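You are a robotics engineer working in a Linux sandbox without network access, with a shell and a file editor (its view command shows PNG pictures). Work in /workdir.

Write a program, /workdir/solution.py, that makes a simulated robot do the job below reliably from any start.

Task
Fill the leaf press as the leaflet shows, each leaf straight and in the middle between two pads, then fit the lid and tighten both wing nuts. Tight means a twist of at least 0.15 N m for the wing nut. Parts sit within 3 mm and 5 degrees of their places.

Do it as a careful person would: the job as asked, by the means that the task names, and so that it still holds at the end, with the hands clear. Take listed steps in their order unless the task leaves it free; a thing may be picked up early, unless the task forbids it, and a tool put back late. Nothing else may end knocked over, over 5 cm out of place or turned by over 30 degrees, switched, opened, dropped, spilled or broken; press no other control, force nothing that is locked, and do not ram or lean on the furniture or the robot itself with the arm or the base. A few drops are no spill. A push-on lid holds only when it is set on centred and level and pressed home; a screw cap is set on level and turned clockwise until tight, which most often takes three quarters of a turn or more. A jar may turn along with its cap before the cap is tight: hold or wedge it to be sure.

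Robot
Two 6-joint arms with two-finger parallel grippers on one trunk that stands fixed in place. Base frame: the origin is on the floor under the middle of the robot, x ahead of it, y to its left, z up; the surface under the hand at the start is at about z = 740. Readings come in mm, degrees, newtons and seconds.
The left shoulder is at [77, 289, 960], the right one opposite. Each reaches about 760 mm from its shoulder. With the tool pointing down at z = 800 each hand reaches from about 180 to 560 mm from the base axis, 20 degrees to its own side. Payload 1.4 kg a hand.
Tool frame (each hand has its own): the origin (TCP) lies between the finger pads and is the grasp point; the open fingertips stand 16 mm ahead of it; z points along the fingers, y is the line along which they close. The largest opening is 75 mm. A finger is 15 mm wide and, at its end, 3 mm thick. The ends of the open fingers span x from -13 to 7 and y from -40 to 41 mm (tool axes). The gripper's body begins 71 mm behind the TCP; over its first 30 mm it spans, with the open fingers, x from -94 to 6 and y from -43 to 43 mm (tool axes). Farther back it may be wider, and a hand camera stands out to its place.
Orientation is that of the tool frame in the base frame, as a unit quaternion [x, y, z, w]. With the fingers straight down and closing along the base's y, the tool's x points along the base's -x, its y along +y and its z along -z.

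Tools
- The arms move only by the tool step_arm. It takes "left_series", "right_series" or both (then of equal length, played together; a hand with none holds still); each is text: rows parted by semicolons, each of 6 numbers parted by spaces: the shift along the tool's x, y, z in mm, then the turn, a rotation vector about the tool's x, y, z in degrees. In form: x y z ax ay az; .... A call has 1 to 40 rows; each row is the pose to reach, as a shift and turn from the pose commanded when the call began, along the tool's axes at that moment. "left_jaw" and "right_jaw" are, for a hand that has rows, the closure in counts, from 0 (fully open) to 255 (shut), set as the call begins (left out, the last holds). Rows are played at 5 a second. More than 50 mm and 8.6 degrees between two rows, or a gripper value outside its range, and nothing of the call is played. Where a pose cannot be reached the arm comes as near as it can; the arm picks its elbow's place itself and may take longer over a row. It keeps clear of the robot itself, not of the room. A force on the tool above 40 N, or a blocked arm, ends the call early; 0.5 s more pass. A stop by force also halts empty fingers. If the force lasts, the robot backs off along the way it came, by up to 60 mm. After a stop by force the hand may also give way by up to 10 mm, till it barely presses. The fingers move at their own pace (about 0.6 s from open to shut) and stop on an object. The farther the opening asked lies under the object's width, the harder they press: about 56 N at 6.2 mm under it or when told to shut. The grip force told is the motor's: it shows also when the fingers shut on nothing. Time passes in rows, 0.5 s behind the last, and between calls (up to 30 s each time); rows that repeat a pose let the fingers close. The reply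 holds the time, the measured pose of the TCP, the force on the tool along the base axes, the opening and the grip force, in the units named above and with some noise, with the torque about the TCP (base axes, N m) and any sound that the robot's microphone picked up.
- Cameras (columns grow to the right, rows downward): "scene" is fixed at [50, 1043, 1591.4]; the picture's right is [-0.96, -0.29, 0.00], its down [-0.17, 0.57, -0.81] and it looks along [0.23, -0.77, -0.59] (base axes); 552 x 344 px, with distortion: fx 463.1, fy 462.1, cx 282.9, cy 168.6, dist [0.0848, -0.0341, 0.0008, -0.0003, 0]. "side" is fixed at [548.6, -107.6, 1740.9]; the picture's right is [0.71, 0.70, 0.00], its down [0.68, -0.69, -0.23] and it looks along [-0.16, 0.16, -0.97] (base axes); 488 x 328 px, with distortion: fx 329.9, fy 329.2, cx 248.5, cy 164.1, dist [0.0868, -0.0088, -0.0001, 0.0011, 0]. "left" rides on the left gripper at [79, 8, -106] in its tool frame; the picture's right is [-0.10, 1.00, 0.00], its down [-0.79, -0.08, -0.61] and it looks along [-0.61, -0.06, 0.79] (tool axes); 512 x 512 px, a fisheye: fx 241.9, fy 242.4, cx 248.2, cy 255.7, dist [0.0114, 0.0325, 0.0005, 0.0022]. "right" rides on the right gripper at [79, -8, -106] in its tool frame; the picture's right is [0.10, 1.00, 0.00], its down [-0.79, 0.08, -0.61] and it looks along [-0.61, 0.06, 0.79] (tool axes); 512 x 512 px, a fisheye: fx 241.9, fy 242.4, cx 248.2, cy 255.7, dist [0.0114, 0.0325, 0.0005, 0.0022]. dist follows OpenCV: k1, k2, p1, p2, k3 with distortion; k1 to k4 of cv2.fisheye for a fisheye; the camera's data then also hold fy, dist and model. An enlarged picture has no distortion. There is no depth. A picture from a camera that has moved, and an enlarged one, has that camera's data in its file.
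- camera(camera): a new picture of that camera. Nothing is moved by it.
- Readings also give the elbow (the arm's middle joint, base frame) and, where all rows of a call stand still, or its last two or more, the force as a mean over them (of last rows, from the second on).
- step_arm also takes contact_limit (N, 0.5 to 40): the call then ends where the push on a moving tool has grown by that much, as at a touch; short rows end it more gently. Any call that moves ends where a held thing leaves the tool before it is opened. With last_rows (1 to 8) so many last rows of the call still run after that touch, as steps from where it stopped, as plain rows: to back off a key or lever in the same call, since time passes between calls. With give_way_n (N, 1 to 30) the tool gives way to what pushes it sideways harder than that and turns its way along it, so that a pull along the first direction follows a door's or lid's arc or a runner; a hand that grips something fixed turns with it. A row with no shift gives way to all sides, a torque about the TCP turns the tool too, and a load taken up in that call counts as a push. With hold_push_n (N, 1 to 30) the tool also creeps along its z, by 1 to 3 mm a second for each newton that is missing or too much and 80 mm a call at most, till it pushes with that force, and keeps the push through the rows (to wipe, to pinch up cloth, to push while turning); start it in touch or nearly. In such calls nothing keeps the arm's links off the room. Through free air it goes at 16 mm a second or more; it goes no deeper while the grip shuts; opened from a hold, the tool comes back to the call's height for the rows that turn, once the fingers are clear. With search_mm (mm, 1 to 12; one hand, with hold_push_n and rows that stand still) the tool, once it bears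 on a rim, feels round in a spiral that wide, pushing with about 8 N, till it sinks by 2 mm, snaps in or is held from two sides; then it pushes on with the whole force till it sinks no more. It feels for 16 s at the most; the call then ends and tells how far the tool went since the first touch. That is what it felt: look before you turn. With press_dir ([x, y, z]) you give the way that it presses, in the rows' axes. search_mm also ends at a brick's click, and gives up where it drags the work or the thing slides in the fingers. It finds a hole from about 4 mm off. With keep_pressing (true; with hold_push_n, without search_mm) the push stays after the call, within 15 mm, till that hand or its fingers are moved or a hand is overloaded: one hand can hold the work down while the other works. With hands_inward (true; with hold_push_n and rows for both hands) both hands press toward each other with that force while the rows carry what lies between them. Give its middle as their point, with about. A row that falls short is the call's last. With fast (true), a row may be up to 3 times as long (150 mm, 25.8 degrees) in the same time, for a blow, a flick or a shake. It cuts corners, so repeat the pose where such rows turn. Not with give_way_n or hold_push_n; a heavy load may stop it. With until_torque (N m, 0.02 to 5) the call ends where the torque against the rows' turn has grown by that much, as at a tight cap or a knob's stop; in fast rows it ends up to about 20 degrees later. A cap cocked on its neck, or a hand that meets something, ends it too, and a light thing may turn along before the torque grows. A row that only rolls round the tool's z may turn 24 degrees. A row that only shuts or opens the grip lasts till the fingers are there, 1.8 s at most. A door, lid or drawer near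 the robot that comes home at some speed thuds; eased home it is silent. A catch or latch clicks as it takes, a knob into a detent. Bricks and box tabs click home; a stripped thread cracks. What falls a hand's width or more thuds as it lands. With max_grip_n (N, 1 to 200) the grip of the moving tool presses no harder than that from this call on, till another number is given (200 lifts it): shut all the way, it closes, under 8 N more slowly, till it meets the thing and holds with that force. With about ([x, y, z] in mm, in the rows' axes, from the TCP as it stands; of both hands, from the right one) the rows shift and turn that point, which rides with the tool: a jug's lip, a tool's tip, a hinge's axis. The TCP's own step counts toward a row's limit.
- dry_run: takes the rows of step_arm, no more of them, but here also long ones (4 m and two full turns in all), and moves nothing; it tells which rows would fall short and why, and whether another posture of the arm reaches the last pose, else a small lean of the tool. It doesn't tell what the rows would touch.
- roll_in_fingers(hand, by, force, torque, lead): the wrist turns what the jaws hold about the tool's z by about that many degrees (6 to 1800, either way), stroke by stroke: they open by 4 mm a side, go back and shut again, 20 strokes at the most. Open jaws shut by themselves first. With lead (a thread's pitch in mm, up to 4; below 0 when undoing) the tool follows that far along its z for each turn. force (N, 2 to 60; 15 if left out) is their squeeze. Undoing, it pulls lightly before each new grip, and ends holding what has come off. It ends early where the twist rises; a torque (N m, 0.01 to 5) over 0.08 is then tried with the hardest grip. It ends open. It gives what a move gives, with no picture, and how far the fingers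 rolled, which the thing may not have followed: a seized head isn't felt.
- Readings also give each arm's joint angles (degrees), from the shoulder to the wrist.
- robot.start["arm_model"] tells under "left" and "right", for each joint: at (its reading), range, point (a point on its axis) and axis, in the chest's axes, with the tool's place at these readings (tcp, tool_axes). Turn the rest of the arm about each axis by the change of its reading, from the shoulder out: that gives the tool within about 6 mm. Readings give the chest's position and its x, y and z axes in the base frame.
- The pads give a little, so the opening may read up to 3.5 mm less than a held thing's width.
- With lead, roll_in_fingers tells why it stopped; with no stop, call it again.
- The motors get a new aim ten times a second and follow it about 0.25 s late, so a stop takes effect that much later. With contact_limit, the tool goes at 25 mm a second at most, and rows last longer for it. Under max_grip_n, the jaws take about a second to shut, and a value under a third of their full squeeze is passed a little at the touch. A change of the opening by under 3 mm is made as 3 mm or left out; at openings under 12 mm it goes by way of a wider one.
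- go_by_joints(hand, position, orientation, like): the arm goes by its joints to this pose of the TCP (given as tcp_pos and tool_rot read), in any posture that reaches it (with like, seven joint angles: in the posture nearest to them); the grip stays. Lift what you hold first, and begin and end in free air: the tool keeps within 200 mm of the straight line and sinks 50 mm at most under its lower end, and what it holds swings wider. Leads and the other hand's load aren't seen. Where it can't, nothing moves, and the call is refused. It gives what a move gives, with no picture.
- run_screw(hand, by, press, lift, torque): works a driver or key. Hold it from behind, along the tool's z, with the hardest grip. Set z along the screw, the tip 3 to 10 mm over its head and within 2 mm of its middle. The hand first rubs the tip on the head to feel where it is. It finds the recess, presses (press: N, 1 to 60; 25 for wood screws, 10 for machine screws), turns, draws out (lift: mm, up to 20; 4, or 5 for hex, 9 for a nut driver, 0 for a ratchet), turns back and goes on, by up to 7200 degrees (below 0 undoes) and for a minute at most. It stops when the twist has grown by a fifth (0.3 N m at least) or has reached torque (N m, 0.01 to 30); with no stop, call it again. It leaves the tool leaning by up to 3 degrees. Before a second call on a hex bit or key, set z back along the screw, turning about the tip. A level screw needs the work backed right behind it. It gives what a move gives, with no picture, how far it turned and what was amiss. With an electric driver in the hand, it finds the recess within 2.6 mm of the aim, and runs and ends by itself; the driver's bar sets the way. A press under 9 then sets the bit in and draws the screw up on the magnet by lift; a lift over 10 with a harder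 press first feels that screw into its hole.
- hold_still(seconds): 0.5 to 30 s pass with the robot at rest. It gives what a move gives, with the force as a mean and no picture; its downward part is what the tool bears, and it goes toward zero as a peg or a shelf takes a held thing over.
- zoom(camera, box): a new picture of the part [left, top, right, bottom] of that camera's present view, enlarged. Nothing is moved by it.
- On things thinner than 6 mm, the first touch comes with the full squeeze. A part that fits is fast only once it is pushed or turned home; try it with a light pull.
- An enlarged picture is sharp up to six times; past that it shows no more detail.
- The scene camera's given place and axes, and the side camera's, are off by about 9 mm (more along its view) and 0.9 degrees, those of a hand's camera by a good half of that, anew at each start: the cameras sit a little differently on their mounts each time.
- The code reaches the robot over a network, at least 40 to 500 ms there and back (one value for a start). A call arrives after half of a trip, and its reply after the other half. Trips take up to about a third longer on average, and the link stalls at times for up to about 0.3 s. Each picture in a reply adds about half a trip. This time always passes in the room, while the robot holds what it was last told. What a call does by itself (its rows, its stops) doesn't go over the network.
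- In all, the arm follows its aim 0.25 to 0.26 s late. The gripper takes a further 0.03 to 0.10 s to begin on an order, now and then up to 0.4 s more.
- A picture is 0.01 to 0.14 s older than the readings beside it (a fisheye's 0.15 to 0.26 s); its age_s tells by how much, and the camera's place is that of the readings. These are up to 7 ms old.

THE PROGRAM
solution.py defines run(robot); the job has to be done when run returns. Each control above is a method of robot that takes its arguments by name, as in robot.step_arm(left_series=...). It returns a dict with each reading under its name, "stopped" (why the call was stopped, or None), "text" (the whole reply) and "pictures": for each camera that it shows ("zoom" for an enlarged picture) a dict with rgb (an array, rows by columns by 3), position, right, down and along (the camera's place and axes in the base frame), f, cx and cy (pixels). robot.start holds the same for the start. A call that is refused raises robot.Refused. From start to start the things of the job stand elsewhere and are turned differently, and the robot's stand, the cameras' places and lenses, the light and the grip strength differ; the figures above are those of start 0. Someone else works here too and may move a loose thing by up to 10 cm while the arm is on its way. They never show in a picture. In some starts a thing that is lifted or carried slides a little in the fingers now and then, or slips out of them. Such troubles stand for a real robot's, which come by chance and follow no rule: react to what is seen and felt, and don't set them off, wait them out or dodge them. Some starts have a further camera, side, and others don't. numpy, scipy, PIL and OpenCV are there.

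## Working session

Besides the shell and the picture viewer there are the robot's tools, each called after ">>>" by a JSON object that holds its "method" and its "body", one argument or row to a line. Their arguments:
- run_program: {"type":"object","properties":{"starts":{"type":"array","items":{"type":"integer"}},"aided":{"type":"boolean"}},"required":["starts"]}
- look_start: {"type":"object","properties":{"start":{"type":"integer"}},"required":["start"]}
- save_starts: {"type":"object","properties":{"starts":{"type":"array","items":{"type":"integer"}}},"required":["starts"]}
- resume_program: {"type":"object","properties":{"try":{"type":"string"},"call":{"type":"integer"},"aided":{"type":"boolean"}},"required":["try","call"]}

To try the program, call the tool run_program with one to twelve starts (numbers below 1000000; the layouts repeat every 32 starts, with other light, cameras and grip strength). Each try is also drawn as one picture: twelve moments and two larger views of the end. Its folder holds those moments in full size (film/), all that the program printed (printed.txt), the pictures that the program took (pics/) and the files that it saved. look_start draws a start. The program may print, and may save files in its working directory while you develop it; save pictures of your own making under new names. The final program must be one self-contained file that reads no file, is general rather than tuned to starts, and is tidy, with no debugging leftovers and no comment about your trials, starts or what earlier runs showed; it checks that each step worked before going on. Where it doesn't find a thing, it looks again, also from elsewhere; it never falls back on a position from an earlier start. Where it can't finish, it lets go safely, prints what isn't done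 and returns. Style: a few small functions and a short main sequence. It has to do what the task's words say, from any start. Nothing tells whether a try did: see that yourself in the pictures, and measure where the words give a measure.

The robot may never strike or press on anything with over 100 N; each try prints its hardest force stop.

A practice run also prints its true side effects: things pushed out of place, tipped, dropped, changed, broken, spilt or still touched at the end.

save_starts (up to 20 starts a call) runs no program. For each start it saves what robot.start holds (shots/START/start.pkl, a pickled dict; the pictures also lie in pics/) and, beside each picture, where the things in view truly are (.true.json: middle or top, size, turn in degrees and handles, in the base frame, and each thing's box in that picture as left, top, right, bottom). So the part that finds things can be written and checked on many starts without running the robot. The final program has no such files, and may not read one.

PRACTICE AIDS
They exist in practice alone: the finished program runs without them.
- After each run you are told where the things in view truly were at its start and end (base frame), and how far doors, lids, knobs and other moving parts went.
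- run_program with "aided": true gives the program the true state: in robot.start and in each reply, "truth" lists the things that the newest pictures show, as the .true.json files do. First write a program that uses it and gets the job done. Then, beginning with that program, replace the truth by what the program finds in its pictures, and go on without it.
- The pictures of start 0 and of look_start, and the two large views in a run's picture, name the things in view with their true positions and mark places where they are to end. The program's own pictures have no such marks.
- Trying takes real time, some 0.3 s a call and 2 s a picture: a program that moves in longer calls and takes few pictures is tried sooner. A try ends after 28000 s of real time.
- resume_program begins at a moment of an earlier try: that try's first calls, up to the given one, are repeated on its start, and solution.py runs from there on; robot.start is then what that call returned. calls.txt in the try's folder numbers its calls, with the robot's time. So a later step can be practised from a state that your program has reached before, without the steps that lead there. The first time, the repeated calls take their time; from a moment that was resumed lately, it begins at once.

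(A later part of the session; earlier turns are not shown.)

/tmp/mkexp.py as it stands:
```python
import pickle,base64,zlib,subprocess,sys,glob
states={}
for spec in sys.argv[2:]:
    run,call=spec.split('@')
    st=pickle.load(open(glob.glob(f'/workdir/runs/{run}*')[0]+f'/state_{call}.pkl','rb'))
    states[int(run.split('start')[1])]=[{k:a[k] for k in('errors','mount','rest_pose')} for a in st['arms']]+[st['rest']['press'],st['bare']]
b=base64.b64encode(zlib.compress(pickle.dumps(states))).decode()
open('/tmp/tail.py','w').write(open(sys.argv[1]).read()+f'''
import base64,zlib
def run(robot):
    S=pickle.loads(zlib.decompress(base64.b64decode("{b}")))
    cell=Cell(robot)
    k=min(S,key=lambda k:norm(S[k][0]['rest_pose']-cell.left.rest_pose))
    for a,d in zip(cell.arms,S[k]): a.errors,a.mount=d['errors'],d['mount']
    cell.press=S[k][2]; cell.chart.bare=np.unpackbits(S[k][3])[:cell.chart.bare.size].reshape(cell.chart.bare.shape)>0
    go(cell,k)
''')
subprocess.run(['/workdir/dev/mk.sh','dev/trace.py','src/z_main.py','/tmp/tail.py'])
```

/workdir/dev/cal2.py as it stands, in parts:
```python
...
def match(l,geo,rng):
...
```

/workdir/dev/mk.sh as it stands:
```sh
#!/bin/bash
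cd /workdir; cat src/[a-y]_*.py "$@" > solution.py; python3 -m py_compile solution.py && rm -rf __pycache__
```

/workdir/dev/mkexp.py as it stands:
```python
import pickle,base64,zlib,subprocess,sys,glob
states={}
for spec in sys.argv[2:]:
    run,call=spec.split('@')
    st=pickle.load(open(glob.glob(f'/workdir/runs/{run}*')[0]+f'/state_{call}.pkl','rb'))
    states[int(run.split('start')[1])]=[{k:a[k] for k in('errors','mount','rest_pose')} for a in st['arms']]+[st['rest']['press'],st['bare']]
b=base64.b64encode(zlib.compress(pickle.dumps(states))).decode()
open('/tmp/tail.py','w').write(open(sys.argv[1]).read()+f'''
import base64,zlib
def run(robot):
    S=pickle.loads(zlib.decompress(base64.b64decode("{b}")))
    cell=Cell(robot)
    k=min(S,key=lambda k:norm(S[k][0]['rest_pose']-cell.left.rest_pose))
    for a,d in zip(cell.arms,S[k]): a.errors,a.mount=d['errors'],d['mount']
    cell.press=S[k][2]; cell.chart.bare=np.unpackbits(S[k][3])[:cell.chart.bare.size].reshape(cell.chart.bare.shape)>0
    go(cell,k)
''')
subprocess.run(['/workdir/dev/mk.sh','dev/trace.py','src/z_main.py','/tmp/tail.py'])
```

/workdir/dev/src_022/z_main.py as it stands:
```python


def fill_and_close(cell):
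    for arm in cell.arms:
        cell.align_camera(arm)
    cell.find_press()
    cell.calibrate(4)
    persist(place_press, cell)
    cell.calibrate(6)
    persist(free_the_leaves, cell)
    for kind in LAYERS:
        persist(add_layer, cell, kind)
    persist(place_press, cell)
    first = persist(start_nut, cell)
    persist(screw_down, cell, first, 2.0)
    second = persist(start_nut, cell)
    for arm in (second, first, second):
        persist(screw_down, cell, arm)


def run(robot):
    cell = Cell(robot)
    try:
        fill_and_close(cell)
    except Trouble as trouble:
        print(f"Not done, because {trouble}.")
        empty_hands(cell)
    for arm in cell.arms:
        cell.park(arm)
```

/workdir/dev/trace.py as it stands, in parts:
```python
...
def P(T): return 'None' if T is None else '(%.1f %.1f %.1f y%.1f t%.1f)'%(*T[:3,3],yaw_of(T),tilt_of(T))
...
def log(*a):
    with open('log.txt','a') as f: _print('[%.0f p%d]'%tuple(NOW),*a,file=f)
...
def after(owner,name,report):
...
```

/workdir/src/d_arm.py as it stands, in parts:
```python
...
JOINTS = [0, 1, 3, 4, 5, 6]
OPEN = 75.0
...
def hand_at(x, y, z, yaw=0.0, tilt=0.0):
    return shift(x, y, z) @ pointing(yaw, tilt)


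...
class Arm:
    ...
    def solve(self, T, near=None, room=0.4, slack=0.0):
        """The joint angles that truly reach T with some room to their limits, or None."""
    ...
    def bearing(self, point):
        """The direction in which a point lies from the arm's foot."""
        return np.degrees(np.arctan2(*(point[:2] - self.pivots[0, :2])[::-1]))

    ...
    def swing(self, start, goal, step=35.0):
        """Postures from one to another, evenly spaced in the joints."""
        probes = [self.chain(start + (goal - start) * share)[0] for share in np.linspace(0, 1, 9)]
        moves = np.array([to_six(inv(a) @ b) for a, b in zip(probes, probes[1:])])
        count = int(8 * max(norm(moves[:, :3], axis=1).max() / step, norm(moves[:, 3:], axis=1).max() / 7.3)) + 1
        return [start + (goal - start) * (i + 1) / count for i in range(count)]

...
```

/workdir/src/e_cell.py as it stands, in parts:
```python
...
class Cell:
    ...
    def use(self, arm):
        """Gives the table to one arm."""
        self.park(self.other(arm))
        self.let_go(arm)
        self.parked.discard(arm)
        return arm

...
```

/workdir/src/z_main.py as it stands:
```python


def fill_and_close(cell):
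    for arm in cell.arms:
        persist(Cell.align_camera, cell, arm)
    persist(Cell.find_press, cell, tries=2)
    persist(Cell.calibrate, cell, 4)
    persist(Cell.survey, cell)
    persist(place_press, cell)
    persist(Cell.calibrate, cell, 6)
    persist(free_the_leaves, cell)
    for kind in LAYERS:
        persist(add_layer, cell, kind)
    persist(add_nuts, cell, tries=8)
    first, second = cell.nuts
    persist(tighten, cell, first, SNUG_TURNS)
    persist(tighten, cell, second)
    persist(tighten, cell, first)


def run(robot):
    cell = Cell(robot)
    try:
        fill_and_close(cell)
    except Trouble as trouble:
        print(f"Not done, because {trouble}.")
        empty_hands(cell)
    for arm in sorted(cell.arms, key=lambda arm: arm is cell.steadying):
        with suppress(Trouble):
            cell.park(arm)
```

View /workdir/runs/033_start37/film.png

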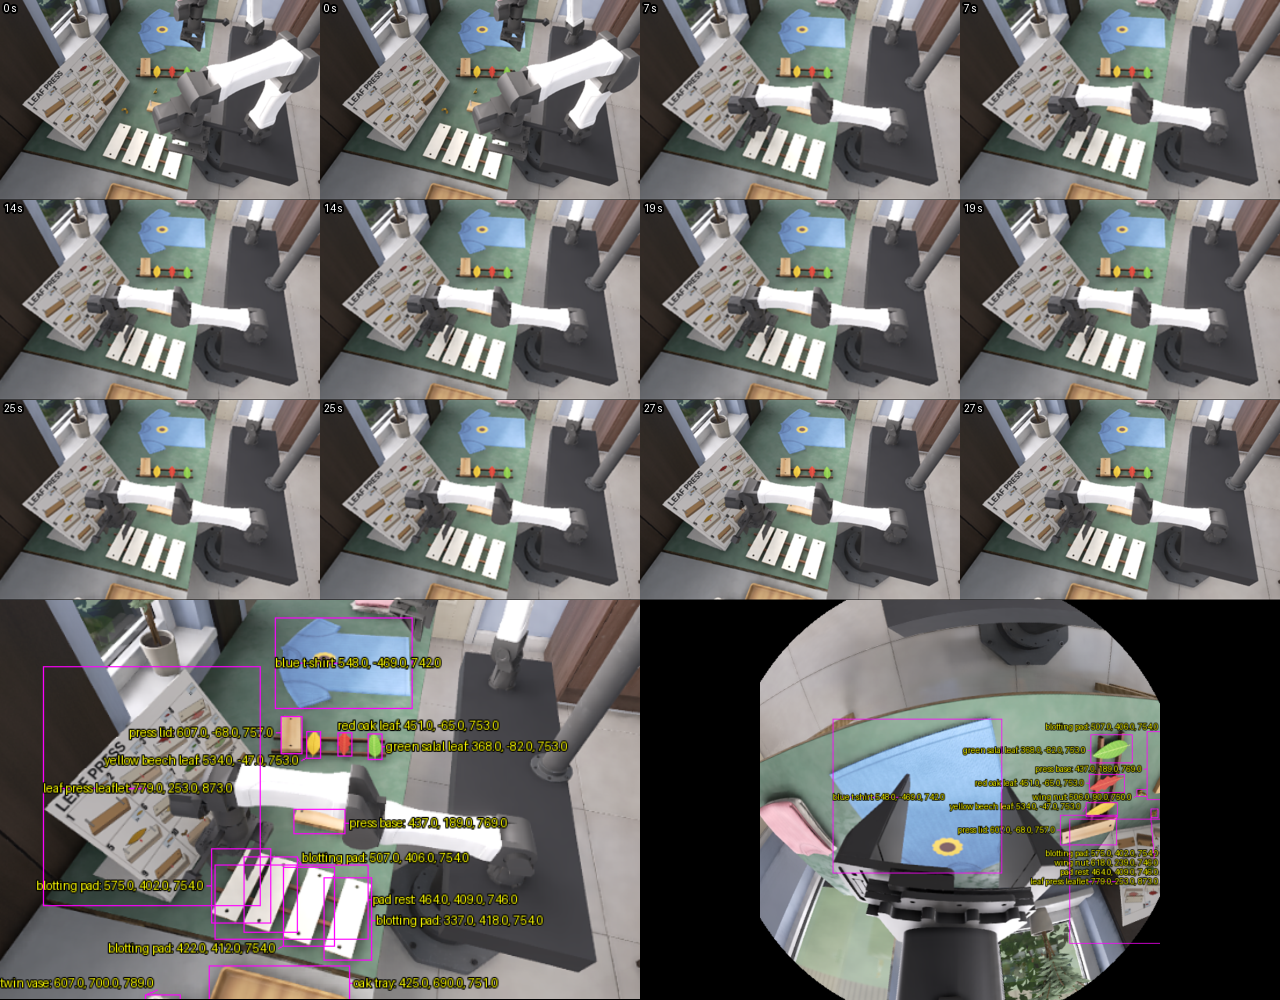

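```bash
cd /workdir && cat > /tmp/exp.py <<'EOF'
def _st(r,arm,path,**k):
    t=arm.reply['text']; L=[l for l in t.split('\n') if not re.match(r'(t|left_\w+|right_\w+|left_joint angles|right_joint angles|chest \w+|left_mean force|right_mean force):',l)]
    return f'{arm.side} n{len(path)} behind {r:.1f} aim{arm.aim.round(1)} q{arm.q.round(1)} raw{np.array(arm.reply[arm.side+"_joint angles"])[JOINTS]} F{arm.force} M{arm.moment} | '+' / '.join(L)[:200]
after(Arm,'step',_st)
def attempt(f,*a,**k):
    try: f(*a,**k)
    except Trouble as e: log('X',e)
def dry(arm,qs):
    a,w=arm.aim,arm.way
    rows=arm.rows(qs); arm.aim,arm.way=a,w
    return arm.robot.dry_run(**{arm.side+'_series':rows})['text']
def go(cell,k):
    arm=cell.use(cell.left)
    if k==37:
        # free air, high up, away from the leaflet: straighten the elbow step by step
        for q1,roll in ((25,-100),(25,0)):
            for e in (60,50,44,38,32,27,22,18,14,10,18,27,38,60):
                q=np.array([q1,84-e/2,e,np.minimum(178-84-e/2,78),88,roll]); arm.aim=arm.q
                attempt(arm.run,arm.swing(arm.q,q)+[q,q]); log('   ',P(arm.pose))
    if k==34:
        for arm in cell.arms:
            cell.use(arm)
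            attempt(arm.travel,hand_at(380,arm.sign*150,900),OPEN)
            out=[]
            for y in (300,200,140,80,20,-40,-100):
              for yaw,tilt in ((0,0),(0,20),(0,35),(0,48),(-50,35),(50,35),(90,0),(-90,0),(0,-30),(-90,45),(90,45)):
                for z in (760,830):
                    qs=[];xs=[];q=None
                    for x in range(420,140,-10):
                        p=np.array([x,arm.sign*y,z]); T=hand_at(*p,yaw if abs(yaw)<=50 else arm.bearing(p)+yaw,tilt); q2=arm.solve(T,q)
                        if q2 is not None: q=q2; qs.append(q); xs.append(x)
                    if not qs: continue
                    arm.aim=arm.q
                    try: t=dry(arm,qs)
                    except arm.robot.Refused as e: t='REF '+str(e)
                    out.append((y,yaw,tilt,z,xs,qs,t)); log(arm.side,y,yaw,tilt,z,xs[0],xs[-1],t[:170])
            pickle.dump(out,open(f'dry_{arm.side}.pkl','wb'))
EOF
python3 dev/mkexp.py /tmp/exp.py 032_start37@280 032_start34@338
```

```text
(no output)
```

>>> {"method": "run_program", "body": {
  "starts": [37,34],
  "aided": true
}}

```text
start 37: the program ran to its end; ended at 77 s after 49 calls; force stops 0; side effects: none; picture: runs/034_start37/film.png
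truly, at the start (base frame, mm): press base middle [437.0, 189.0, 769.0], turned -1.0 degrees; blotting pad middle [337.0, 418.0, 754.0], turned -94.0 degrees; red oak leaf middle [451.0, -65.0, 753.0], turned -78.0 degrees; blotting pad middle [422.0, 412.0, 754.0], turned -94.0 degrees; yellow beech leaf middle [534.0, -47.0, 753.0], turned -78.0 degrees; blotting pad middle [507.0, 406.0, 754.0], turned -94.0 degrees; green salal leaf middle [368.0, -82.0, 753.0], turned -78.0 degrees; blotting pad middle [591.0, 400.0, 754.0], turned -94.0 degrees; press lid middle [607.0, -68.0, 757.0], turned 107.0 degrees; wing nut middle [618.0, 239.0, 746.0], turned 159.0 degrees; wing nut middle [506.0, 90.0, 750.0], turned -100.0 degrees; leaf rest middle [493.0, -56.0, 746.0], turned -78.0 degrees; pad rest middle [464.0, 409.0, 746.0], turned -94.0 degrees; oak tray middle [425.0, 690.0, 751.0], turned -90.0 degrees
truly, at the end (base frame, mm): press base middle [437.0, 189.0, 769.0], turned -1.0 degrees; blotting pad middle [337.0, 418.0, 754.0], turned -94.0 degrees; red oak leaf middle [451.0, -65.0, 753.0], turned -78.0 degrees; blotting pad middle [422.0, 412.0, 754.0], turned -94.0 degrees; yellow beech leaf middle [534.0, -47.0, 753.0], turned -78.0 degrees; blotting pad middle [507.0, 406.0, 754.0], turned -94.0 degrees; green salal leaf middle [368.0, -82.0, 753.0], turned -78.0 degrees; blotting pad middle [591.0, 400.0, 754.0], turned -94.0 degrees; press lid middle [607.0, -68.0, 757.0], turned 107.0 degrees; wing nut middle [618.0, 239.0, 746.0], turned 159.0 degrees; wing nut middle [506.0, 90.0, 750.0], turned -100.0 degrees; leaf rest middle [493.0, -56.0, 746.0], turned -78.0 degrees; pad rest middle [464.0, 409.0, 746.0], turned -94.0 degrees; blue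 t-shirt middle [548.0, -469.0, 742.0], its own corners (two of the hem, then the upper outer ends) [[296.0, -336.0, 742.0], [342.0, -666.0, 742.0], [697.0, -703.0, 743.0], [627.0, -203.0, 743.0]], the middle of its top edge [749.0, -441.0, 742.0], 100% lying open; leaf press leaflet middle [779.0, 253.0, 873.0], turned -97.0 degrees

start 34: the program ran to its end; ended at 171 s after 310 calls; force stops 0; side effects: none; picture: runs/034_start34/film.png
truly, at the start (base frame, mm): press base middle [387.0, -18.0, 769.0], turned 107.0 degrees; blotting pad middle [365.0, 236.0, 754.0], turned -85.0 degrees; red oak leaf middle [381.0, -215.0, 753.0], turned -103.0 degrees; blotting pad middle [449.0, 244.0, 754.0], turned -85.0 degrees; yellow beech leaf middle [464.0, -234.0, 753.0], turned -103.0 degrees; blotting pad middle [534.0, 252.0, 754.0], turned -85.0 degrees; green salal leaf middle [298.0, -196.0, 753.0], turned -103.0 degrees; blotting pad middle [619.0, 260.0, 754.0], turned -85.0 degrees; press lid middle [547.0, -253.0, 758.0], turned -103.0 degrees; wing nut middle [566.0, 43.0, 746.0], turned 126.0 degrees; wing nut middle [556.0, -32.0, 750.0], turned -70.0 degrees; leaf rest middle [423.0, -225.0, 746.0], turned -103.0 degrees; oak tray middle [375.0, 540.0, 751.0], turned -90.0 degrees; pad rest middle [492.0, 248.0, 746.0], turned -85.0 degrees; twin vase middle [557.0, 550.0, 789.0], turned -90.0 degrees; blue t-shirt middle [498.0, -619.0, 742.0], its own corners (two of the hem, then the upper outer ends) [[246.0, -486.0, 742.0], [292.0, -816.0, 742.0], [647.0, -853.0, 743.0], [577.0, -353.0, 743.0]], the middle of its top edge [699.0, -591.0, 742.0], 100% lying open
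truly, at the end (base frame, mm): press base middle [387.0, -18.0, 769.0], turned 107.0 degrees; blotting pad middle [365.0, 236.0, 754.0], turned -85.0 degrees; red oak leaf middle [381.0, -215.0, 753.0], turned -103.0 degrees; blotting pad middle [449.0, 244.0, 754.0], turned -85.0 degrees; yellow beech leaf middle [464.0, -234.0, 753.0], turned -103.0 degrees; blotting pad middle [534.0, 252.0, 754.0], turned -85.0 degrees; green salal leaf middle [298.0, -196.0, 753.0], turned -103.0 degrees; blotting pad middle [619.0, 260.0, 754.0], turned -85.0 degrees; press lid middle [547.0, -253.0, 758.0], turned -103.0 degrees; wing nut middle [566.0, 43.0, 746.0], turned 126.0 degrees; wing nut middle [556.0, -32.0, 750.0], turned -70.0 degrees; leaf rest middle [423.0, -225.0, 746.0], turned -103.0 degrees; oak tray middle [375.0, 540.0, 751.0], turned -90.0 degrees; pad rest middle [492.0, 248.0, 746.0], turned -85.0 degrees; leaf press leaflet middle [715.0, -59.0, 873.0], turned -92.0 degrees; twin vase middle [557.0, 550.0, 789.0], turned -90.0 degrees
```

```bash
cd /workdir && sed -E 's/left joints allow.*//; s/step left //' runs/034_start37/log.txt | cut -c1-250
```

```text
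[3 p0] step right n13 behind 1.2 aim[-22.2   6.2 108.9  63.7  87.8  -6.8] q[-22.3   5.8 109.3  63.5  88.   -6.7] raw[-22.2   5.9 109.2  63.5  88.   -6.6] F[1.3 0.2 0.1] M[-0.01  0.03  0.01] | right joints allow a turn about the tool's z of: [130.0, -
[8 p0] n21 behind 1.5 aim[  25.   54.   60.   64.   88. -100.] q[  25.1   54.3   59.4   64.3   87.9 -100. ] raw[  25.1   54.3   59.4   64.4   88.  -100. ] F[-2.2  1.8  0.8] M[ 0.   -0.01  0.  ] | 
[8 p0]     (519.9 132.5 830.1 y56.0 t179.7)
[10 p0] n3 behind 1.7 aim[  25.   59.   50.   69.   88. -100.] q[  24.9   58.8   50.6   68.6   88.2 -100.1] raw[  24.8   58.7   50.7   68.5   88.2 -100.1] F[-2.3  1.5  0.3] M[-0.01 -0.01 -0.03] | 
[10 p0]     (534.2 127.7 832.9 y56.0 t179.6)
[11 p0] n3 behind 1.3 aim[  25.   62.   44.   72.   88. -100.] q[ 25.1  61.3  45.4  71.1  88.  -99.8] raw[ 25.1  61.2  45.6  70.9  88.  -99.9] F[-1.5  2.3 -0.2] M[-0.02 -0.06 -0.03] | 
[11 p0]     (540.3 122.9 834.5 y56.1 t179.7)
[12 p0] n3 behind 2.0 aim[  25.   65.   38.   75.   88. -100.] q[  24.8   65.8   36.6   75.9   87.8 -100. ] raw[  24.8   65.6   37.2   75.5   87.9 -100. ] F[-2.8  1.  -0.7] M[-0.04 -0.03 -0.02] | 
[12 p0]     (547.5 120.3 835.0 y56.1 t179.8)
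[14 p0] n3 behind 3.3 aim[  25.   68.   32.   78.   88. -100.] q[  25.    67.8   31.8   77.9   88.  -100.2] raw[  25.    67.6   32.3   77.7   88.  -100.2] F[ 2.1 -0.5 -0.2] M[0.02 0.02 0.  ] | 
[14 p0]     (553.5 117.2 839.8 y55.8 t179.3)
[15 p0] n3 behind 1.8 aim[  25.    70.5   27.    78.    88.  -100. ] q[  25.1   70.4   27.4   77.7   88.1 -100. ] raw[  25.1   70.3   27.7   77.5   88.1 -100. ] F[-1.7  0.6 -0.7] M[ 0.02 -0.03  0.  ] | 
[15 p0]     (564.2 111.8 837.0 y55.9 t177.2)
[16 p0] n3 behind 17.6 aim[  25.   73.   22.   78.   88. -100.] q[ 24.9  74.   23.8  74.2  88.1 -99.8] raw[ 24.8  73.7  24.4  73.8  88.1 -99.9] F[-10.    3.6  -2.8] M[-0.09 -0.25 -0.02] | 
[18 p0] n3 behind 31.4 aim[  25.   73.   22.   78.   88. -100.] q[ 24.9  73.7  27.3  73.9  88.1 -99.9] raw[ 24.9  73.7  27.4  73.8  88.1 -99.8] F[-16.    7.7  -3.5] M[-0.07 -0.2   0.01] | 
[18 p0] X the left arm was stopped: the arm fell short
[18 p0]     (572.2 109.3 809.3 y56.1 t176.6)
[19 p0] n4 behind 11.3 aim[  25.   75.   18.   78.   88. -100.] q[ 25.1  73.8  21.5  77.8  87.9 -99.9] raw[ 25.1  73.6  21.9  77.6  87.9 -99.9] F[-10.2   4.1  -3.1] M[-0.04 -0.09  0.03] | 
[21 p0] n3 behind 4.0 aim[  25.   75.   18.   78.   88. -100.] q[  25.1   73.9   19.4   78.    87.9 -100. ] raw[ 25.1  73.6  20.1  77.6  87.9 -99.9] F[-3.8  2.3 -1.7] M[-0.03 -0.13  0.02] | 
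[21 p0]     (582.1 103.1 844.0 y56.0 t172.9)
[22 p0] n3 behind 12.3 aim[  25.   77.   14.   78.   88. -100.] q[  25.1   73.9   19.4   78.    87.9 -100. ] raw[  25.1   73.6   20.1   77.6   87.9 -100. ] F[-3.2  2.6 -1.5] M[-0.04 -0.1  -0.01] | left hand out of reach, approached as far as the arm 
[23 p0] n3 behind 12.3 aim[  25.   77.   14.   78.   88. -100.] q[  25.1   74.    19.2   78.1   87.9 -100. ] raw[  25.1   73.6   20.1   77.6   87.9 -100. ] F[-3.3  1.2 -1.5] M[-0.06 -0.14  0.01] | 
[23 p0]     (582.1 103.1 844.1 y56.0 t172.9)
[24 p0] n3 behind 46.2 aim[  25.   79.   10.   78.   88. -100.] q[  25.    68.7   22.3   70.6   87.9 -100.2] raw[  25.    68.4   23.    70.1   87.9 -100.1] F[-0.3 -0.8  0.3] M[ 0.01 -0.01  0.03] | 
[26 p0] n3 behind 30.9 aim[  25.   79.   10.   78.   88. -100.] q[  25.    68.5   24.9   70.9   87.9 -100.1] raw[  25.    68.6   24.6   71.1   87.9 -100.1] F[-5.   2.  -0.7] M[ 0.01 -0.1  -0.01] | 
[27 p0] n3 behind 30.7 aim[  25.   79.   10.   78.   88. -100.] q[  25.    69.1   23.8   71.6   87.9 -100.1] raw[  25.    68.7   24.6   71.1   87.9 -100.1] F[-5.1  2.1 -1.5] M[-0.05 -0.07  0.  ] | 
[27 p0] X the left arm was stopped: the arm fell short
[27 p0]     (600.9 94.6 873.2 y56.1 t166.1)
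[29 p0] n4 behind 43.4 aim[  25.   75.   18.   78.   88. -100.] q[ 25.1  74.5  27.3  73.8  87.8 -99.7] raw[ 25.   74.4  27.6  73.6  87.9 -99.7] F[-17.6   8.   -3.4] M[-0.06 -0.14 -0.01] | 
[30 p0] n3 behind 43.4 aim[  25.   75.   18.   78.   88. -100.] q[ 25.1  74.5  27.3  73.8  87.8 -99.7] raw[ 25.1  74.4  27.6  73.6  87.9 -99.7] F[-17.7   8.1  -3.1] M[-0.03 -0.18 -0.01] | 
[30 p0] X the left arm was stopped: the arm fell short
[30 p0]     (569.9 108.6 802.1 y56.2 t177.3)
[32 p0] n4 behind 28.3 aim[  25.    70.5   27.    78.    88.  -100. ] q[  25.    69.8   25.3   75.1   87.9 -100.1] raw[  24.9   69.6   25.7   74.8   87.9 -100.2] F[-18.3   7.4  -4.1] M[-0.11 -0.27  0.  ] | 
[33 p0] n3 behind 28.3 aim[  25.    70.5   27.    78.    88.  -100. ] q[  25.    69.8   25.3   75.1   87.9 -100.1] raw[  24.9   69.6   25.7   74.8   87.9 -100.2] F[-17.    7.2  -5. ] M[-0.12 -0.28  0.01] | 
[33 p0]     (582.4 103.5 855.0 y55.9 t171.8)
[35 p0] n4 behind 12.3 aim[  25.   65.   38.   75.   88. -100.] q[  25.    66.3   34.6   80.    88.  -100. ] raw[ 25.   66.2  34.8  79.9  88.  -99.9] F[ 5.  -2.1 -0.8] M[ 0.   -0.02  0.04] | 
[36 p0] n3 behind 24.6 aim[  25.   65.   38.   75.   88. -100.] q[ 25.   64.   34.5  80.3  88.  -99.8] raw[ 25.   63.8  34.9  80.1  88.  -99.9] F[ 1.9 -1.2  0.9] M[ 0.01  0.03 -0.01] | 
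[36 p0]     (541.4 122.8 859.9 y56.1 t179.4)
[38 p0] n4 behind 4.0 aim[  25.   54.   60.   64.   88. -100.] q[  25.1   54.6   59.8   64.    88.  -100.1] raw[  25.    54.6   59.7   64.1   88.  -100.2] F[ 2.5 -0.8 -1.1] M[0.01 0.02 0.01] | 
[38 p0]     (518.9 133.1 826.2 y55.8 t179.4)
[42 p0] n16 behind 1.3 aim[25. 54. 60. 64. 88.  0.] q[25.  53.6 60.5 63.6 88.2 -0.2] raw[25.  53.5 60.7 63.5 88.2 -0.2] F[-0.3 -0.3  0.3] M[ 0.   -0.05  0.01] | 
[42 p0]     (454.5 115.4 831.2 y155.4 t179.5)
[43 p0] n3 behind 0.8 aim[25. 59. 50. 69. 88.  0.] q[24.9 59.  50.  69.1 87.8  0.1] raw[24.9 59.  50.  69.1 87.8  0. ] F[ 1.2 -0.3 -0.7] M[ 0.02 -0.02  0.04] | 
[43 p0]     (468.5 107.9 834.0 y155.7 t179.3)
[44 p0] n3 behind 2.1 aim[25. 62. 44. 72. 88.  0.] q[25.2 62.3 43.4 72.3 88.  -0.1] raw[25.2 62.2 43.5 72.2 88.   0. ] F[-1.6  0.6  0. ] M[-0.02 -0.03  0.  ] | 
[44 p0]     (476.9 103.0 835.5 y155.3 t179.6)
[46 p0] n3 behind 3.1 aim[25. 65. 38. 75. 88.  0.] q[24.9 65.1 38.4 75.  88.  -0. ] raw[24.9 64.9 38.7 74.9 88.   0. ] F[-3.4  0.5 -0.1] M[-0.01 -0.03 -0.02] | 
[46 p0]     (480.7 102.4 834.3 y155.5 t179.1)
[47 p0] n3 behind 2.7 aim[25. 68. 32. 78. 88.  0.] q[25.1 67.9 31.6 78.  88.1  0.1] raw[25.  67.9 31.8 77.9 88.1  0.2] F[-4.8  1.9  0. ] M[-0.02  0.04 -0.01] | 
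[47 p0]     (488.4 98.2 839.1 y155.6 t179.8)
[49 p0] n3 behind 5.5 aim[25.  70.5 27.  78.  88.   0. ] q[25.  70.1 27.2 76.9 88.   0.2] raw[24.9 70.1 27.3 76.9 88.   0.1] F[-3.5  0.7  0. ] M[-0.05 -0.05  0.  ] | 
[49 p0]     (503.7 91.1 837.8 y155.7 t176.4)
[50 p0] n3 behind 28.0 aim[25. 73. 22. 78. 88.  0.] q[24.9 74.4 25.6 74.1 88.  -0.3] raw[24.9 74.2 26.1 73.7 87.9 -0.3] F[-12.6   5.7  -2.5] M[-0.13 -0.24  0.02] | 
[52 p0] n3 behind 35.2 aim[25. 73. 22. 78. 88.  0.] q[25.  74.3 27.3 73.9 88.  -0.3] raw[24.9 74.2 27.7 73.7 87.9 -0.3] F[-18.1   7.9  -3.1] M[-0.1  -0.24 -0.01] | 
[52 p0] X the left arm was stopped: the arm fell short
[52 p0]     (505.7 90.9 801.5 y155.2 t177.8)
[53 p0] n4 behind 38.0 aim[25. 75. 18. 78. 88.  0.] q[25.  75.5 24.2 77.1 87.9  0. ] raw[24.9 75.6 24.2 77.2 87.9  0. ] F[-14.2   6.9  -4.9] M[-0.11 -0.2   0.04] | left hand out of reach, approached as far as the arm can: row 2 (row 2: the arm can't 
[54 p0] n3 behind 5.4 aim[25. 75. 18. 78. 88.  0.] q[25.  75.7 17.4 79.1 87.9  0.1] raw[24.9 75.3 18.1 78.7 87.9  0. ] F[-0.7  0.6 -1.8] M[-0.07 -0.11  0.  ] | 
[54 p0]     (516.5 85.0 832.2 y155.6 t174.2)
[56 p0] n3 behind 13.4 aim[25. 77. 14. 78. 88.  0.] q[25.  72.1 22.  76.4 88.1  0.1] raw[24.9 72.  22.2 76.3 88.1  0. ] F[-8.5  4.5 -2.6] M[-0.07 -0.07  0.02] | 
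[57 p0] n3 behind 13.3 aim[25. 77. 14. 78. 88.  0.] q[24.9 72.3 21.7 76.6 88.1  0. ] raw[24.9 72.  22.2 76.3 88.1  0. ] F[-9.3  4.3 -2.3] M[-0.02 -0.04  0.02] | 
[57 p0]     (519.4 84.4 842.6 y155.6 t172.6)
[58 p0] n3 behind 15.7 aim[25. 79. 10. 78. 88.  0.] q[25.  76.6 17.2 76.1 87.9 -0.3] raw[25.  76.8 16.9 76.3 87.9 -0.2] F[-0.3  0.7 -1.4] M[ 0.03  0.02 -0.01] | 
[60 p0] n3 behind 6.6 aim[25. 79. 10. 78. 88.  0.] q[25.  76.7 13.6 75.7 87.9 -0.3] raw[24.9 76.7 13.6 75.7 87.9 -0.2] F[ 0.4  0.2 -1. ] M[0.03 0.04 0.01] | 
[60 p0]     (539.0 74.7 839.4 y155.2 t168.0)
[61 p0] n3 behind 35.9 aim[25. 75. 18. 78. 88.  0.] q[25.1 71.5 17.6 77.1 88.2 -0. ] raw[25.1 70.6 19.5 76.1 88.2  0. ] F[-2.3  1.6  1.4] M[-0.04 -0.04 -0.03] | 
[62 p0] n3 behind 15.2 aim[25. 75. 18. 78. 88.  0.] q[25.1 71.8 22.  74.1 88.2  0. ] raw[25.  72.1 21.5 74.4 88.2  0. ] F[-6.6  2.  -1.8] M[-0.07 -0.14 -0.04] | 
[64 p0] n3 behind 13.4 aim[25. 75. 18. 78. 88.  0.] q[25.1 71.9 26.6 74.1 88.2  0. ] raw[25.  72.1 26.3 74.4 88.2  0. ] F[-19.3   9.   -3.6] M[-0.06 -0.1  -0.04] | 
[65 p0] n3 behind 13.4 aim[25. 75. 18. 78. 88.  0.] q[25.1 71.9 26.7 74.1 88.2  0. ] raw[25.  72.1 26.2 74.4 88.2  0. ] F[-18.4   8.3  -4. ] M[-0.08 -0.15 -0.02] | 
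[65 p0]     (513.0 87.4 824.4 y155.5 t174.8)
[66 p0] n3 behind 19.2 aim[25.  70.5 27.  78.  88.   0. ] q[25.  72.2 26.3 74.5 87.8  0.2] raw[25.  72.1 26.4 74.5 87.8  0.2] F[-21.7  10.9  -5.3] M[-0.13 -0.31  0.01] | 
[68 p0] n3 behind 19.1 aim[25.  70.5 27.  78.  88.   0. ] q[25.  72.3 26.1 74.6 87.8  0.2] raw[25.  72.1 26.4 74.4 87.8  0.2] F[-18.8   8.3  -4.3] M[-0.13 -0.26  0.03] | 
[68 p0]     (512.0 86.8 824.1 y155.7 t175.1)
[69 p0] n4 behind 26.5 aim[25. 65. 38. 75. 88.  0.] q[24.9 64.6 32.7 79.2 87.9 -0.2] raw[24.9 64.4 33.  79.1 88.  -0.3] F[ 3.5 -2.1  0.4] M[-0.06 -0.1   0.  ] | 
[71 p0] n3 behind 25.1 aim[25. 65. 38. 75. 88.  0.] q[25.  65.2 31.9 80.9 88.  -0.2] raw[24.9 64.9 32.5 80.5 88.  -0.2] F[ 4.1 -1.8  0. ] M[-0.07  0.    0.02] | 
[72 p0] n3 behind 24.0 aim[25. 65. 38. 75. 88.  0.] q[25.  64.9 32.9 80.5 88.  -0.2] raw[24.9 64.9 32.9 80.5 88.  -0.2] F[ 4.6 -2.4  0.7] M[ 0.    0.01 -0.01] | 
[74 p0] n3 behind 24.0 aim[25. 65. 38. 75. 88.  0.] q[25.  64.9 32.9 80.5 88.  -0.2] raw[24.9 64.9 32.9 80.5 88.  -0.3] F[ 3.7 -2.  -0.2] M[ 0.04 -0.02 -0.03] | 
[74 p0]     (480.1 102.7 860.2 y155.3 t179.4)
[75 p0] n4 behind 8.3 aim[25. 54. 60. 64. 88.  0.] q[25.  53.6 59.  64.5 88.1  0.2] raw[25.  53.4 59.2 64.4 88.   0.2] F[ 3.  -1.7  0.6] M[-0.01  0.02  0.02] | 
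[76 p0] n3 behind 6.0 aim[25. 54. 60. 64. 88.  0.] q[25.  53.5 59.6 64.5 88.   0.2] raw[25.  53.4 59.7 64.5 88.   0.2] F[ 1.1 -1.1 -0.3] M[-0.02  0.02 -0.02] | 
[76 p0]     (455.2 113.8 836.2 y155.7 t179.7)
```

```bash
cd /workdir && grep -c . runs/034_start34/log.txt; grep "short" runs/034_start34/log.txt | grep "] left" | sed -E 's/left hand would fall short://; s/row ([0-9]+), [0-9, ]*\(/r\1.. (/' | cut -c1-150 | head -90
```

```text
310
[5 p0] left 300 0 0 760 420 150  r23.. (row 23: the arm would meet the robot's body; short by 6.0 mm and 0.0 degrees; no clear posture reaches the las
[5 p0] left 300 0 0 830 420 150  r21.. (row 21: the arm would meet the robot's body; short by 10.0 mm and 0.0 degrees; no clear posture reaches th
[5 p0] left 300 0 20 760 420 230  r14.. (row 14: the arm would meet the robot's body; short by 11.0 mm and 0.0 degrees; no clear posture reaches the l
[5 p0] left 300 0 20 830 420 150  r19.. (row 19: the arm would meet the robot's body; short by 5.0 mm and 0.0 degrees; no clear posture rea
[5 p0] left 300 0 35 760 420 290  r12.. (row 12: the arm would meet the robot's body; short by 7.0 mm and 0.0 degrees; no clear posture reaches the la
[5 p0] left 300 0 35 830 420 240  r18.. (row 18: the arm would meet the robot's body; short by 4.0 mm and 0.0 degrees; no clear posture reaches the la
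[5 p0] left 300 -50 35 760 420 240  r17.. (row 17: the arm would meet the robot's body; short by 4.0 mm and 0.0 degrees; no clear posture reaches the 
[5 p0] left 300 -50 35 830 420 150  r22.. (row 22: the arm would meet the robot's body; short by 10.0 mm and 0.0 degrees; no clear posture reaches the
[5 p0] left 300 50 35 760 420 240  r16.. (row 16: the arm would meet the robot's body; short by 4.0 mm and 0.0 degrees; no clear posture reaches the l
[5 p0] left 300 50 35 830 420 150  r22.. (row 22: the arm would meet the robot's body; short by 10.0 mm and 0.0 degrees; no clear posture reaches the 
[5 p0] left 300 90 0 760 420 180  r21.. (row 21: the arm would meet the robot's body; short by 8.0 mm and 0.0 degrees; no clear posture reaches the la
[5 p0] left 300 90 0 830 420 150  r22.. (row 22: the arm would meet the robot's body; short by 5.0 mm and 0.0 degrees; no clear posture reaches the la
[5 p0] left 300 -90 0 760 420 180  r21.. (row 21: the arm would meet the robot's body; short by 5.0 mm and 0.0 degrees; no clear posture reaches the l
[5 p0] left 300 -90 0 830 420 150  r22.. (row 22: the arm would meet the robot's body; short by 4.0 mm and 0.0 degrees; no clear posture reaches the l
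[5 p0] left 300 0 -30 830 390 150  r23.. (row 23: the arm would meet the robot's body; short by 5.0 mm and 0.0 degrees; no clear posture reaches the l
[5 p0] left 200 0 0 760 420 150  r25.. (row 25: the arm would meet the robot's body; short by 11.0 mm and 0.0 degrees; no clear posture reaches the la
[5 p0] left 200 0 0 830 420 150  r27.. (row 27: the arm would meet the robot's body; short by 9.0 mm and 0.0 degrees; no clear posture reaches the las
[5 p0] left 200 0 20 760 420 170  r14.. (row 14: the arm would meet the robot's body; short by 11.0 mm and 0.0 degrees; no clea
[5 p0] left 200 0 20 830 420 150  r26.. (row 26: the arm would meet the robot's body; short by 7.0 mm and 0.0 degrees; no clear posture reaches the la
[5 p0] left 200 0 35 760 420 250  r12.. (row 12: the arm would meet the robot's body; short by 5.0 mm and 0.0 degrees; no clear posture reaches the la
[5 p0] left 200 0 35 830 420 150  r19.. (row 19: the arm would meet the robot's body; short by 8.0 mm and 0.0 degrees; no clear posture rea
[5 p0] left 200 0 48 760 420 310  row 12 (row 12: the arm would meet the robot's body; short by 9.0 mm and 0.0 degrees; another posture of the arm rea
[5 p0] left 200 0 48 830 420 150  r12.. (row 12: the arm would meet the robot's body; short by 12.0 mm and 0.0 degrees; no clear posture reaches th
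[5 p0] left 200 -50 35 830 420 200  r22.. (row 22: the arm would meet the robot's body; short by 8.0 mm and 0.0 degrees; no clear posture reaches the 
[5 p0] left 200 50 35 760 420 180  r16.. (row 16: the arm would meet the robot's body; short by 4.0 mm and 0.0 degrees; no clear posture rea
[5 p0] left 200 50 35 830 420 180  r22.. (row 22: the arm would meet the robot's body; short by 13.0 mm and 0.0 degrees; no clear posture reaches the 
[5 p0] left 200 90 0 760 420 150  r22.. (row 22: the arm would meet the robot's body; short by 6.0 mm and 1.0 degrees; no clear posture reaches the la
[5 p0] left 200 90 0 830 420 150  r23.. (row 23: the arm would meet the robot's body; short by 7.0 mm and 1.0 degrees; no clear posture reaches the la
[5 p0] left 200 -90 0 760 420 150  r18.. (row 18: the arm would meet the robot's body; short by 8.0 mm and 1.0 degrees; no clear posture
[5 p0] left 200 -90 0 830 420 150  r21.. (row 21: the arm would meet the robot's body; short by 8.0 mm and 1.0 degrees; no clear posture reaches the
[5 p0] left 200 0 -30 830 380 150  r22.. (row 22: the arm would meet the robot's body; short by 5.0 mm and 0.0 degrees; no clear posture reaches the l
[5 p0] left 140 0 0 760 420 150  r27.. (row 27: the arm would meet the robot's body; short by 9.0 mm and 0.0 degrees; no clear posture reaches the las
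[5 p0] left 140 0 0 830 420 150  r27.. (row 27: the arm would meet the robot's body; short by 7.0 mm and 0.0 degrees; no clear posture reaches the las
[5 p0] left 140 0 20 760 420 150  r14.. (row 14: the arm would meet the robot's body; short by 10.0 mm and 0.0 degrees;
[5 p0] left 140 0 20 830 420 150  r26.. (row 26: the arm would meet the robot's body; short by 9.0 mm and 0.0 degrees; no clear posture reaches the la
[5 p0] left 140 0 35 760 420 150  r12.. (row 12: the arm would meet the robot's body; short by 5.0 mm and 0.0 d
[5 p0] left 140 0 35 830 420 150  r25.. (row 25: the arm would meet the robot's body; short by 9.0 mm and 0.0 degrees; no clear posture reaches the la
[5 p0] left 140 0 48 760 420 150  r12.. (row 12: the arm would meet the robot's body; short by 9.0 mm and 0.0 d
[5 p0] left 140 0 48 830 420 150  r12.. (row 12: the arm would meet the robot's body; short by 12.0 mm and 0.0 
[5 p0] left 140 -50 35 760 420 230  r18.. (row 18: the arm would meet the robot's body; short by 12.0 mm and 0.0 degrees; no clear posture reaches the
[5 p0] left 140 -50 35 830 420 150  r22.. (row 22: the arm would meet the robot's body; short by 8.0 mm and 0.0 degrees; no clear posture reaches the 
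[5 p0] left 140 50 35 760 420 210  r16.. (row 16: the arm would meet the robot's body; short by 6.0 mm and 0.0 degrees; no clear posture reaches the l
[5 p0] left 140 50 35 830 420 210  r21.. (row 21: the arm would meet the robot's body; short by 4.0 mm and 0.0 degrees; no clear posture reaches the l
[5 p0] left 140 90 0 760 420 150  r23.. (row 23: the arm would meet the robot's body; short by 6.0 mm and 1.0 degrees; no clear posture reaches the la
[5 p0] left 140 90 0 830 420 150  r24.. (row 24: the arm would meet the robot's body; short by 8.0 mm and 2.0 degrees; no clear posture reaches the la
[5 p0] left 140 -90 0 760 420 150  r17.. (row 17: the arm would meet the robot's body; short by 7.0 mm and 1.0 degrees; no clear pos
[5 p0] left 140 -90 0 830 420 150  r21.. (row 21: the arm would meet the robot's body; short by 11.0 mm and 2.0 degrees; no clear posture reaches th
[5 p0] left 140 0 -30 830 360 150  r20.. (row 20: the arm would meet the robot's body; short by 5.0 mm and 0.0 degrees; no clear posture reaches the l
[5 p0] left 140 90 45 760 420 250  r17.. (row 17: the arm would meet the robot's body; short by 10.0 mm and 1.0 degrees; no clear posture reaches the 
[5 p0] left 140 90 45 830 420 250  r17.. (row 17: the arm would meet the robot's body; short by 12.0 mm and 2.0 degrees; no clear posture reaches the 
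[5 p0] left 80 0 0 760 420 150  r27.. (row 27: the arm would meet the robot's body; short by 9.0 mm and 0.0 degrees; no clear posture reaches the last
[5 p0] left 80 0 0 830 420 150  r27.. (row 27: the arm would meet the robot's body; short by 8.0 mm and 0.0 degrees; no clear posture reaches the last
[5 p0] left 80 0 20 760 420 150  r14.. (row 14: the arm would meet the robot's body; short by 9.0 mm and 0.0 degrees; 
[5 p0] left 80 0 20 830 420 150  r26.. (row 26: the arm would meet the robot's body; short by 9.0 mm and 0.0 degrees; no clear posture reaches the las
[5 p0] left 80 0 35 760 420 150  r12.. (row 12: the arm would meet the robot's body; short by 6.0 mm and 0.0 d
[5 p0] left 80 0 35 830 420 150  r25.. (row 25: the arm would meet the robot's body; short by 11.0 mm and 0.0 degrees; no clear posture reaches the la
[5 p0] left 80 0 48 760 420 150  r12.. (row 12: the arm would meet the robot's body; short by 9.0 mm and 0.0 d
[5 p0] left 80 0 48 830 420 150  r12.. (row 12: the arm would meet the robot's body; short by 12.0 mm and 0.0 
[5 p0] left 80 -50 35 760 420 150  r18.. (row 18: the arm would meet the robot's body; short by 11.0 mm and 0.0 degrees; no clear postur
[5 p0] left 80 -50 35 830 420 150  r22.. (row 22: the arm would meet the robot's body; short by 9.0 mm and 0.0 degrees; no clear posture reaches the l
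[5 p0] left 80 50 35 760 420 240  r16.. (row 16: the arm would meet the robot's body; short by 6.0 mm and 0.0 degrees; no clear posture reaches the la
[5 p0] left 80 90 0 760 420 150  r24.. (row 24: the arm would meet the robot's body; short by 8.0 mm and 2.0 degrees; no clear posture reaches the las
[5 p0] left 80 90 0 830 420 150  r25.. (row 25: the arm would meet the robot's body; short by 12.0 mm and 2.0 degrees; no clear posture reaches the la
[5 p0] left 80 -90 0 760 420 150  r17.. (row 17: the arm would meet the robot's body; short by 12.0 mm and 2.0 degrees; no clear po
[5 p0] left 80 -90 0 830 420 150  r21.. (row 21: the arm would meet the robot's body; short by 8.0 mm and 1.0 degrees; no clear posture reaches the
[5 p0] left 80 0 -30 830 340 150  r18.. (row 18: the arm would meet the robot's body; short by 5.0 mm and 0.0 degrees; no clear posture reaches the la
[5 p0] left 80 -90 45 760 420 170  r22.. (row 22: the arm would meet the robot's body; short by 7.0 mm and 1.0 degrees; no clear posture reaches the l
[5 p0] left 80 -90 45 830 420 170  r24.. (row 24: the arm would meet the robot's body; short by 5.0 mm and 1.0 degrees; no clear posture reaches the l
[5 p0] left 80 90 45 760 420 170  r15.. (row 15: the arm would meet the robot's body; short by 4.0 mm and 0.0 degrees; no clear pos
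[5 p0] left 80 90 45 830 420 170  r15.. (row 15: the arm would meet the robot's body; short by 7.0 mm and 1.0 degrees; no clear pos
[5 p0] left 20 0 0 760 420 150  r27.. (row 27: the arm would meet the robot's body; short by 10.0 mm and 0.0 degrees; no clear posture reaches the las
[5 p0] left 20 0 0 830 420 150  r27.. (row 27: the arm would meet the robot's body; short by 8.0 mm and 0.0 degrees; no clear posture reaches the last
[5 p0] left 20 0 20 760 420 150  r14.. (row 14: the arm would meet the robot's body; short by 11.0 mm and 0.0 degrees;
[5 p0] left 20 0 20 830 420 150  r26.. (row 26: the arm would meet the robot's body; short by 9.0 mm and 0.0 degrees; no clear posture reaches the las
[5 p0] left 20 0 35 760 420 150  r12.. (row 12: the arm would meet the robot's body; short by 6.0 mm and 0.0 d
[5 p0] left 20 0 35 830 420 150  r25.. (row 25: the arm would meet the robot's body; short by 11.0 mm and 0.0 degrees; no clear posture reaches the la
[5 p0] left 20 0 48 760 420 150  r12.. (row 12: the arm would meet the robot's body; short by 9.0 mm and 0.0 d
[5 p0] left 20 0 48 830 420 150  r12.. (row 12: the arm would meet the robot's body; short by 12.0 mm and 0.0 
[5 p0] left 20 -50 35 760 420 150  r18.. (row 18: the arm would meet the robot's body; short by 11.0 mm and 0.0 degrees; no clear postur
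[5 p0] left 20 -50 35 830 420 150  r22.. (row 22: the arm would meet the robot's body; short by 9.0 mm and 0.0 degrees; no clear posture reaches the l
[5 p0] left 20 50 35 760 420 270  row 16 (row 16: the arm would meet the robot's body; short by 7.0 mm and 0.0 degrees; no clear posture reaches the l
[5 p0] left 20 90 0 760 420 150  r25.. (row 25: the arm would meet the robot's body; short by 14.0 mm and 2.0 degrees; no clear posture reaches the la
[5 p0] left 20 90 0 830 420 150  r25.. (row 25: the arm would meet the robot's body; short by 8.0 mm and 1.0 degrees; no clear posture reaches the las
[5 p0] left 20 -90 0 760 420 150  r16.. (row 16: the arm would meet the robot's body; short by 4.0 mm and 0.0 degrees; no clear
[5 p0] left 20 -90 0 830 420 150  r21.. (row 21: the arm would meet the robot's body; short by 7.0 mm and 1.0 degrees; no clear posture reaches the
[5 p0] left 20 0 -30 830 310 150  r15.. (row 15: the arm would meet the robot's body; short by 6.0 mm and 0.0 degrees; no clear posture reaches the la
[5 p0] left 20 -90 45 760 420 150  r22.. (row 22: the arm would meet the robot's body; short by 4.0 mm and 1.0 degrees; no clear posture reaches the l
[5 p0] left 20 -90 45 830 420 150  r25.. (row 25: the arm would meet the robot's body; short by 13.0 mm and 2.0 degrees; no clear posture reaches the 
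[5 p0] left 20 90 45 760 420 150  r15.. (row 15: the arm would meet the robot's body; short by 13.0 mm and 2.0 degrees; no 
[5 p0] left 20 90 45 830 420 150  r14.. (row 14: the arm would meet the robot's body; short by 5.0 mm and 1.0 degrees; 
```

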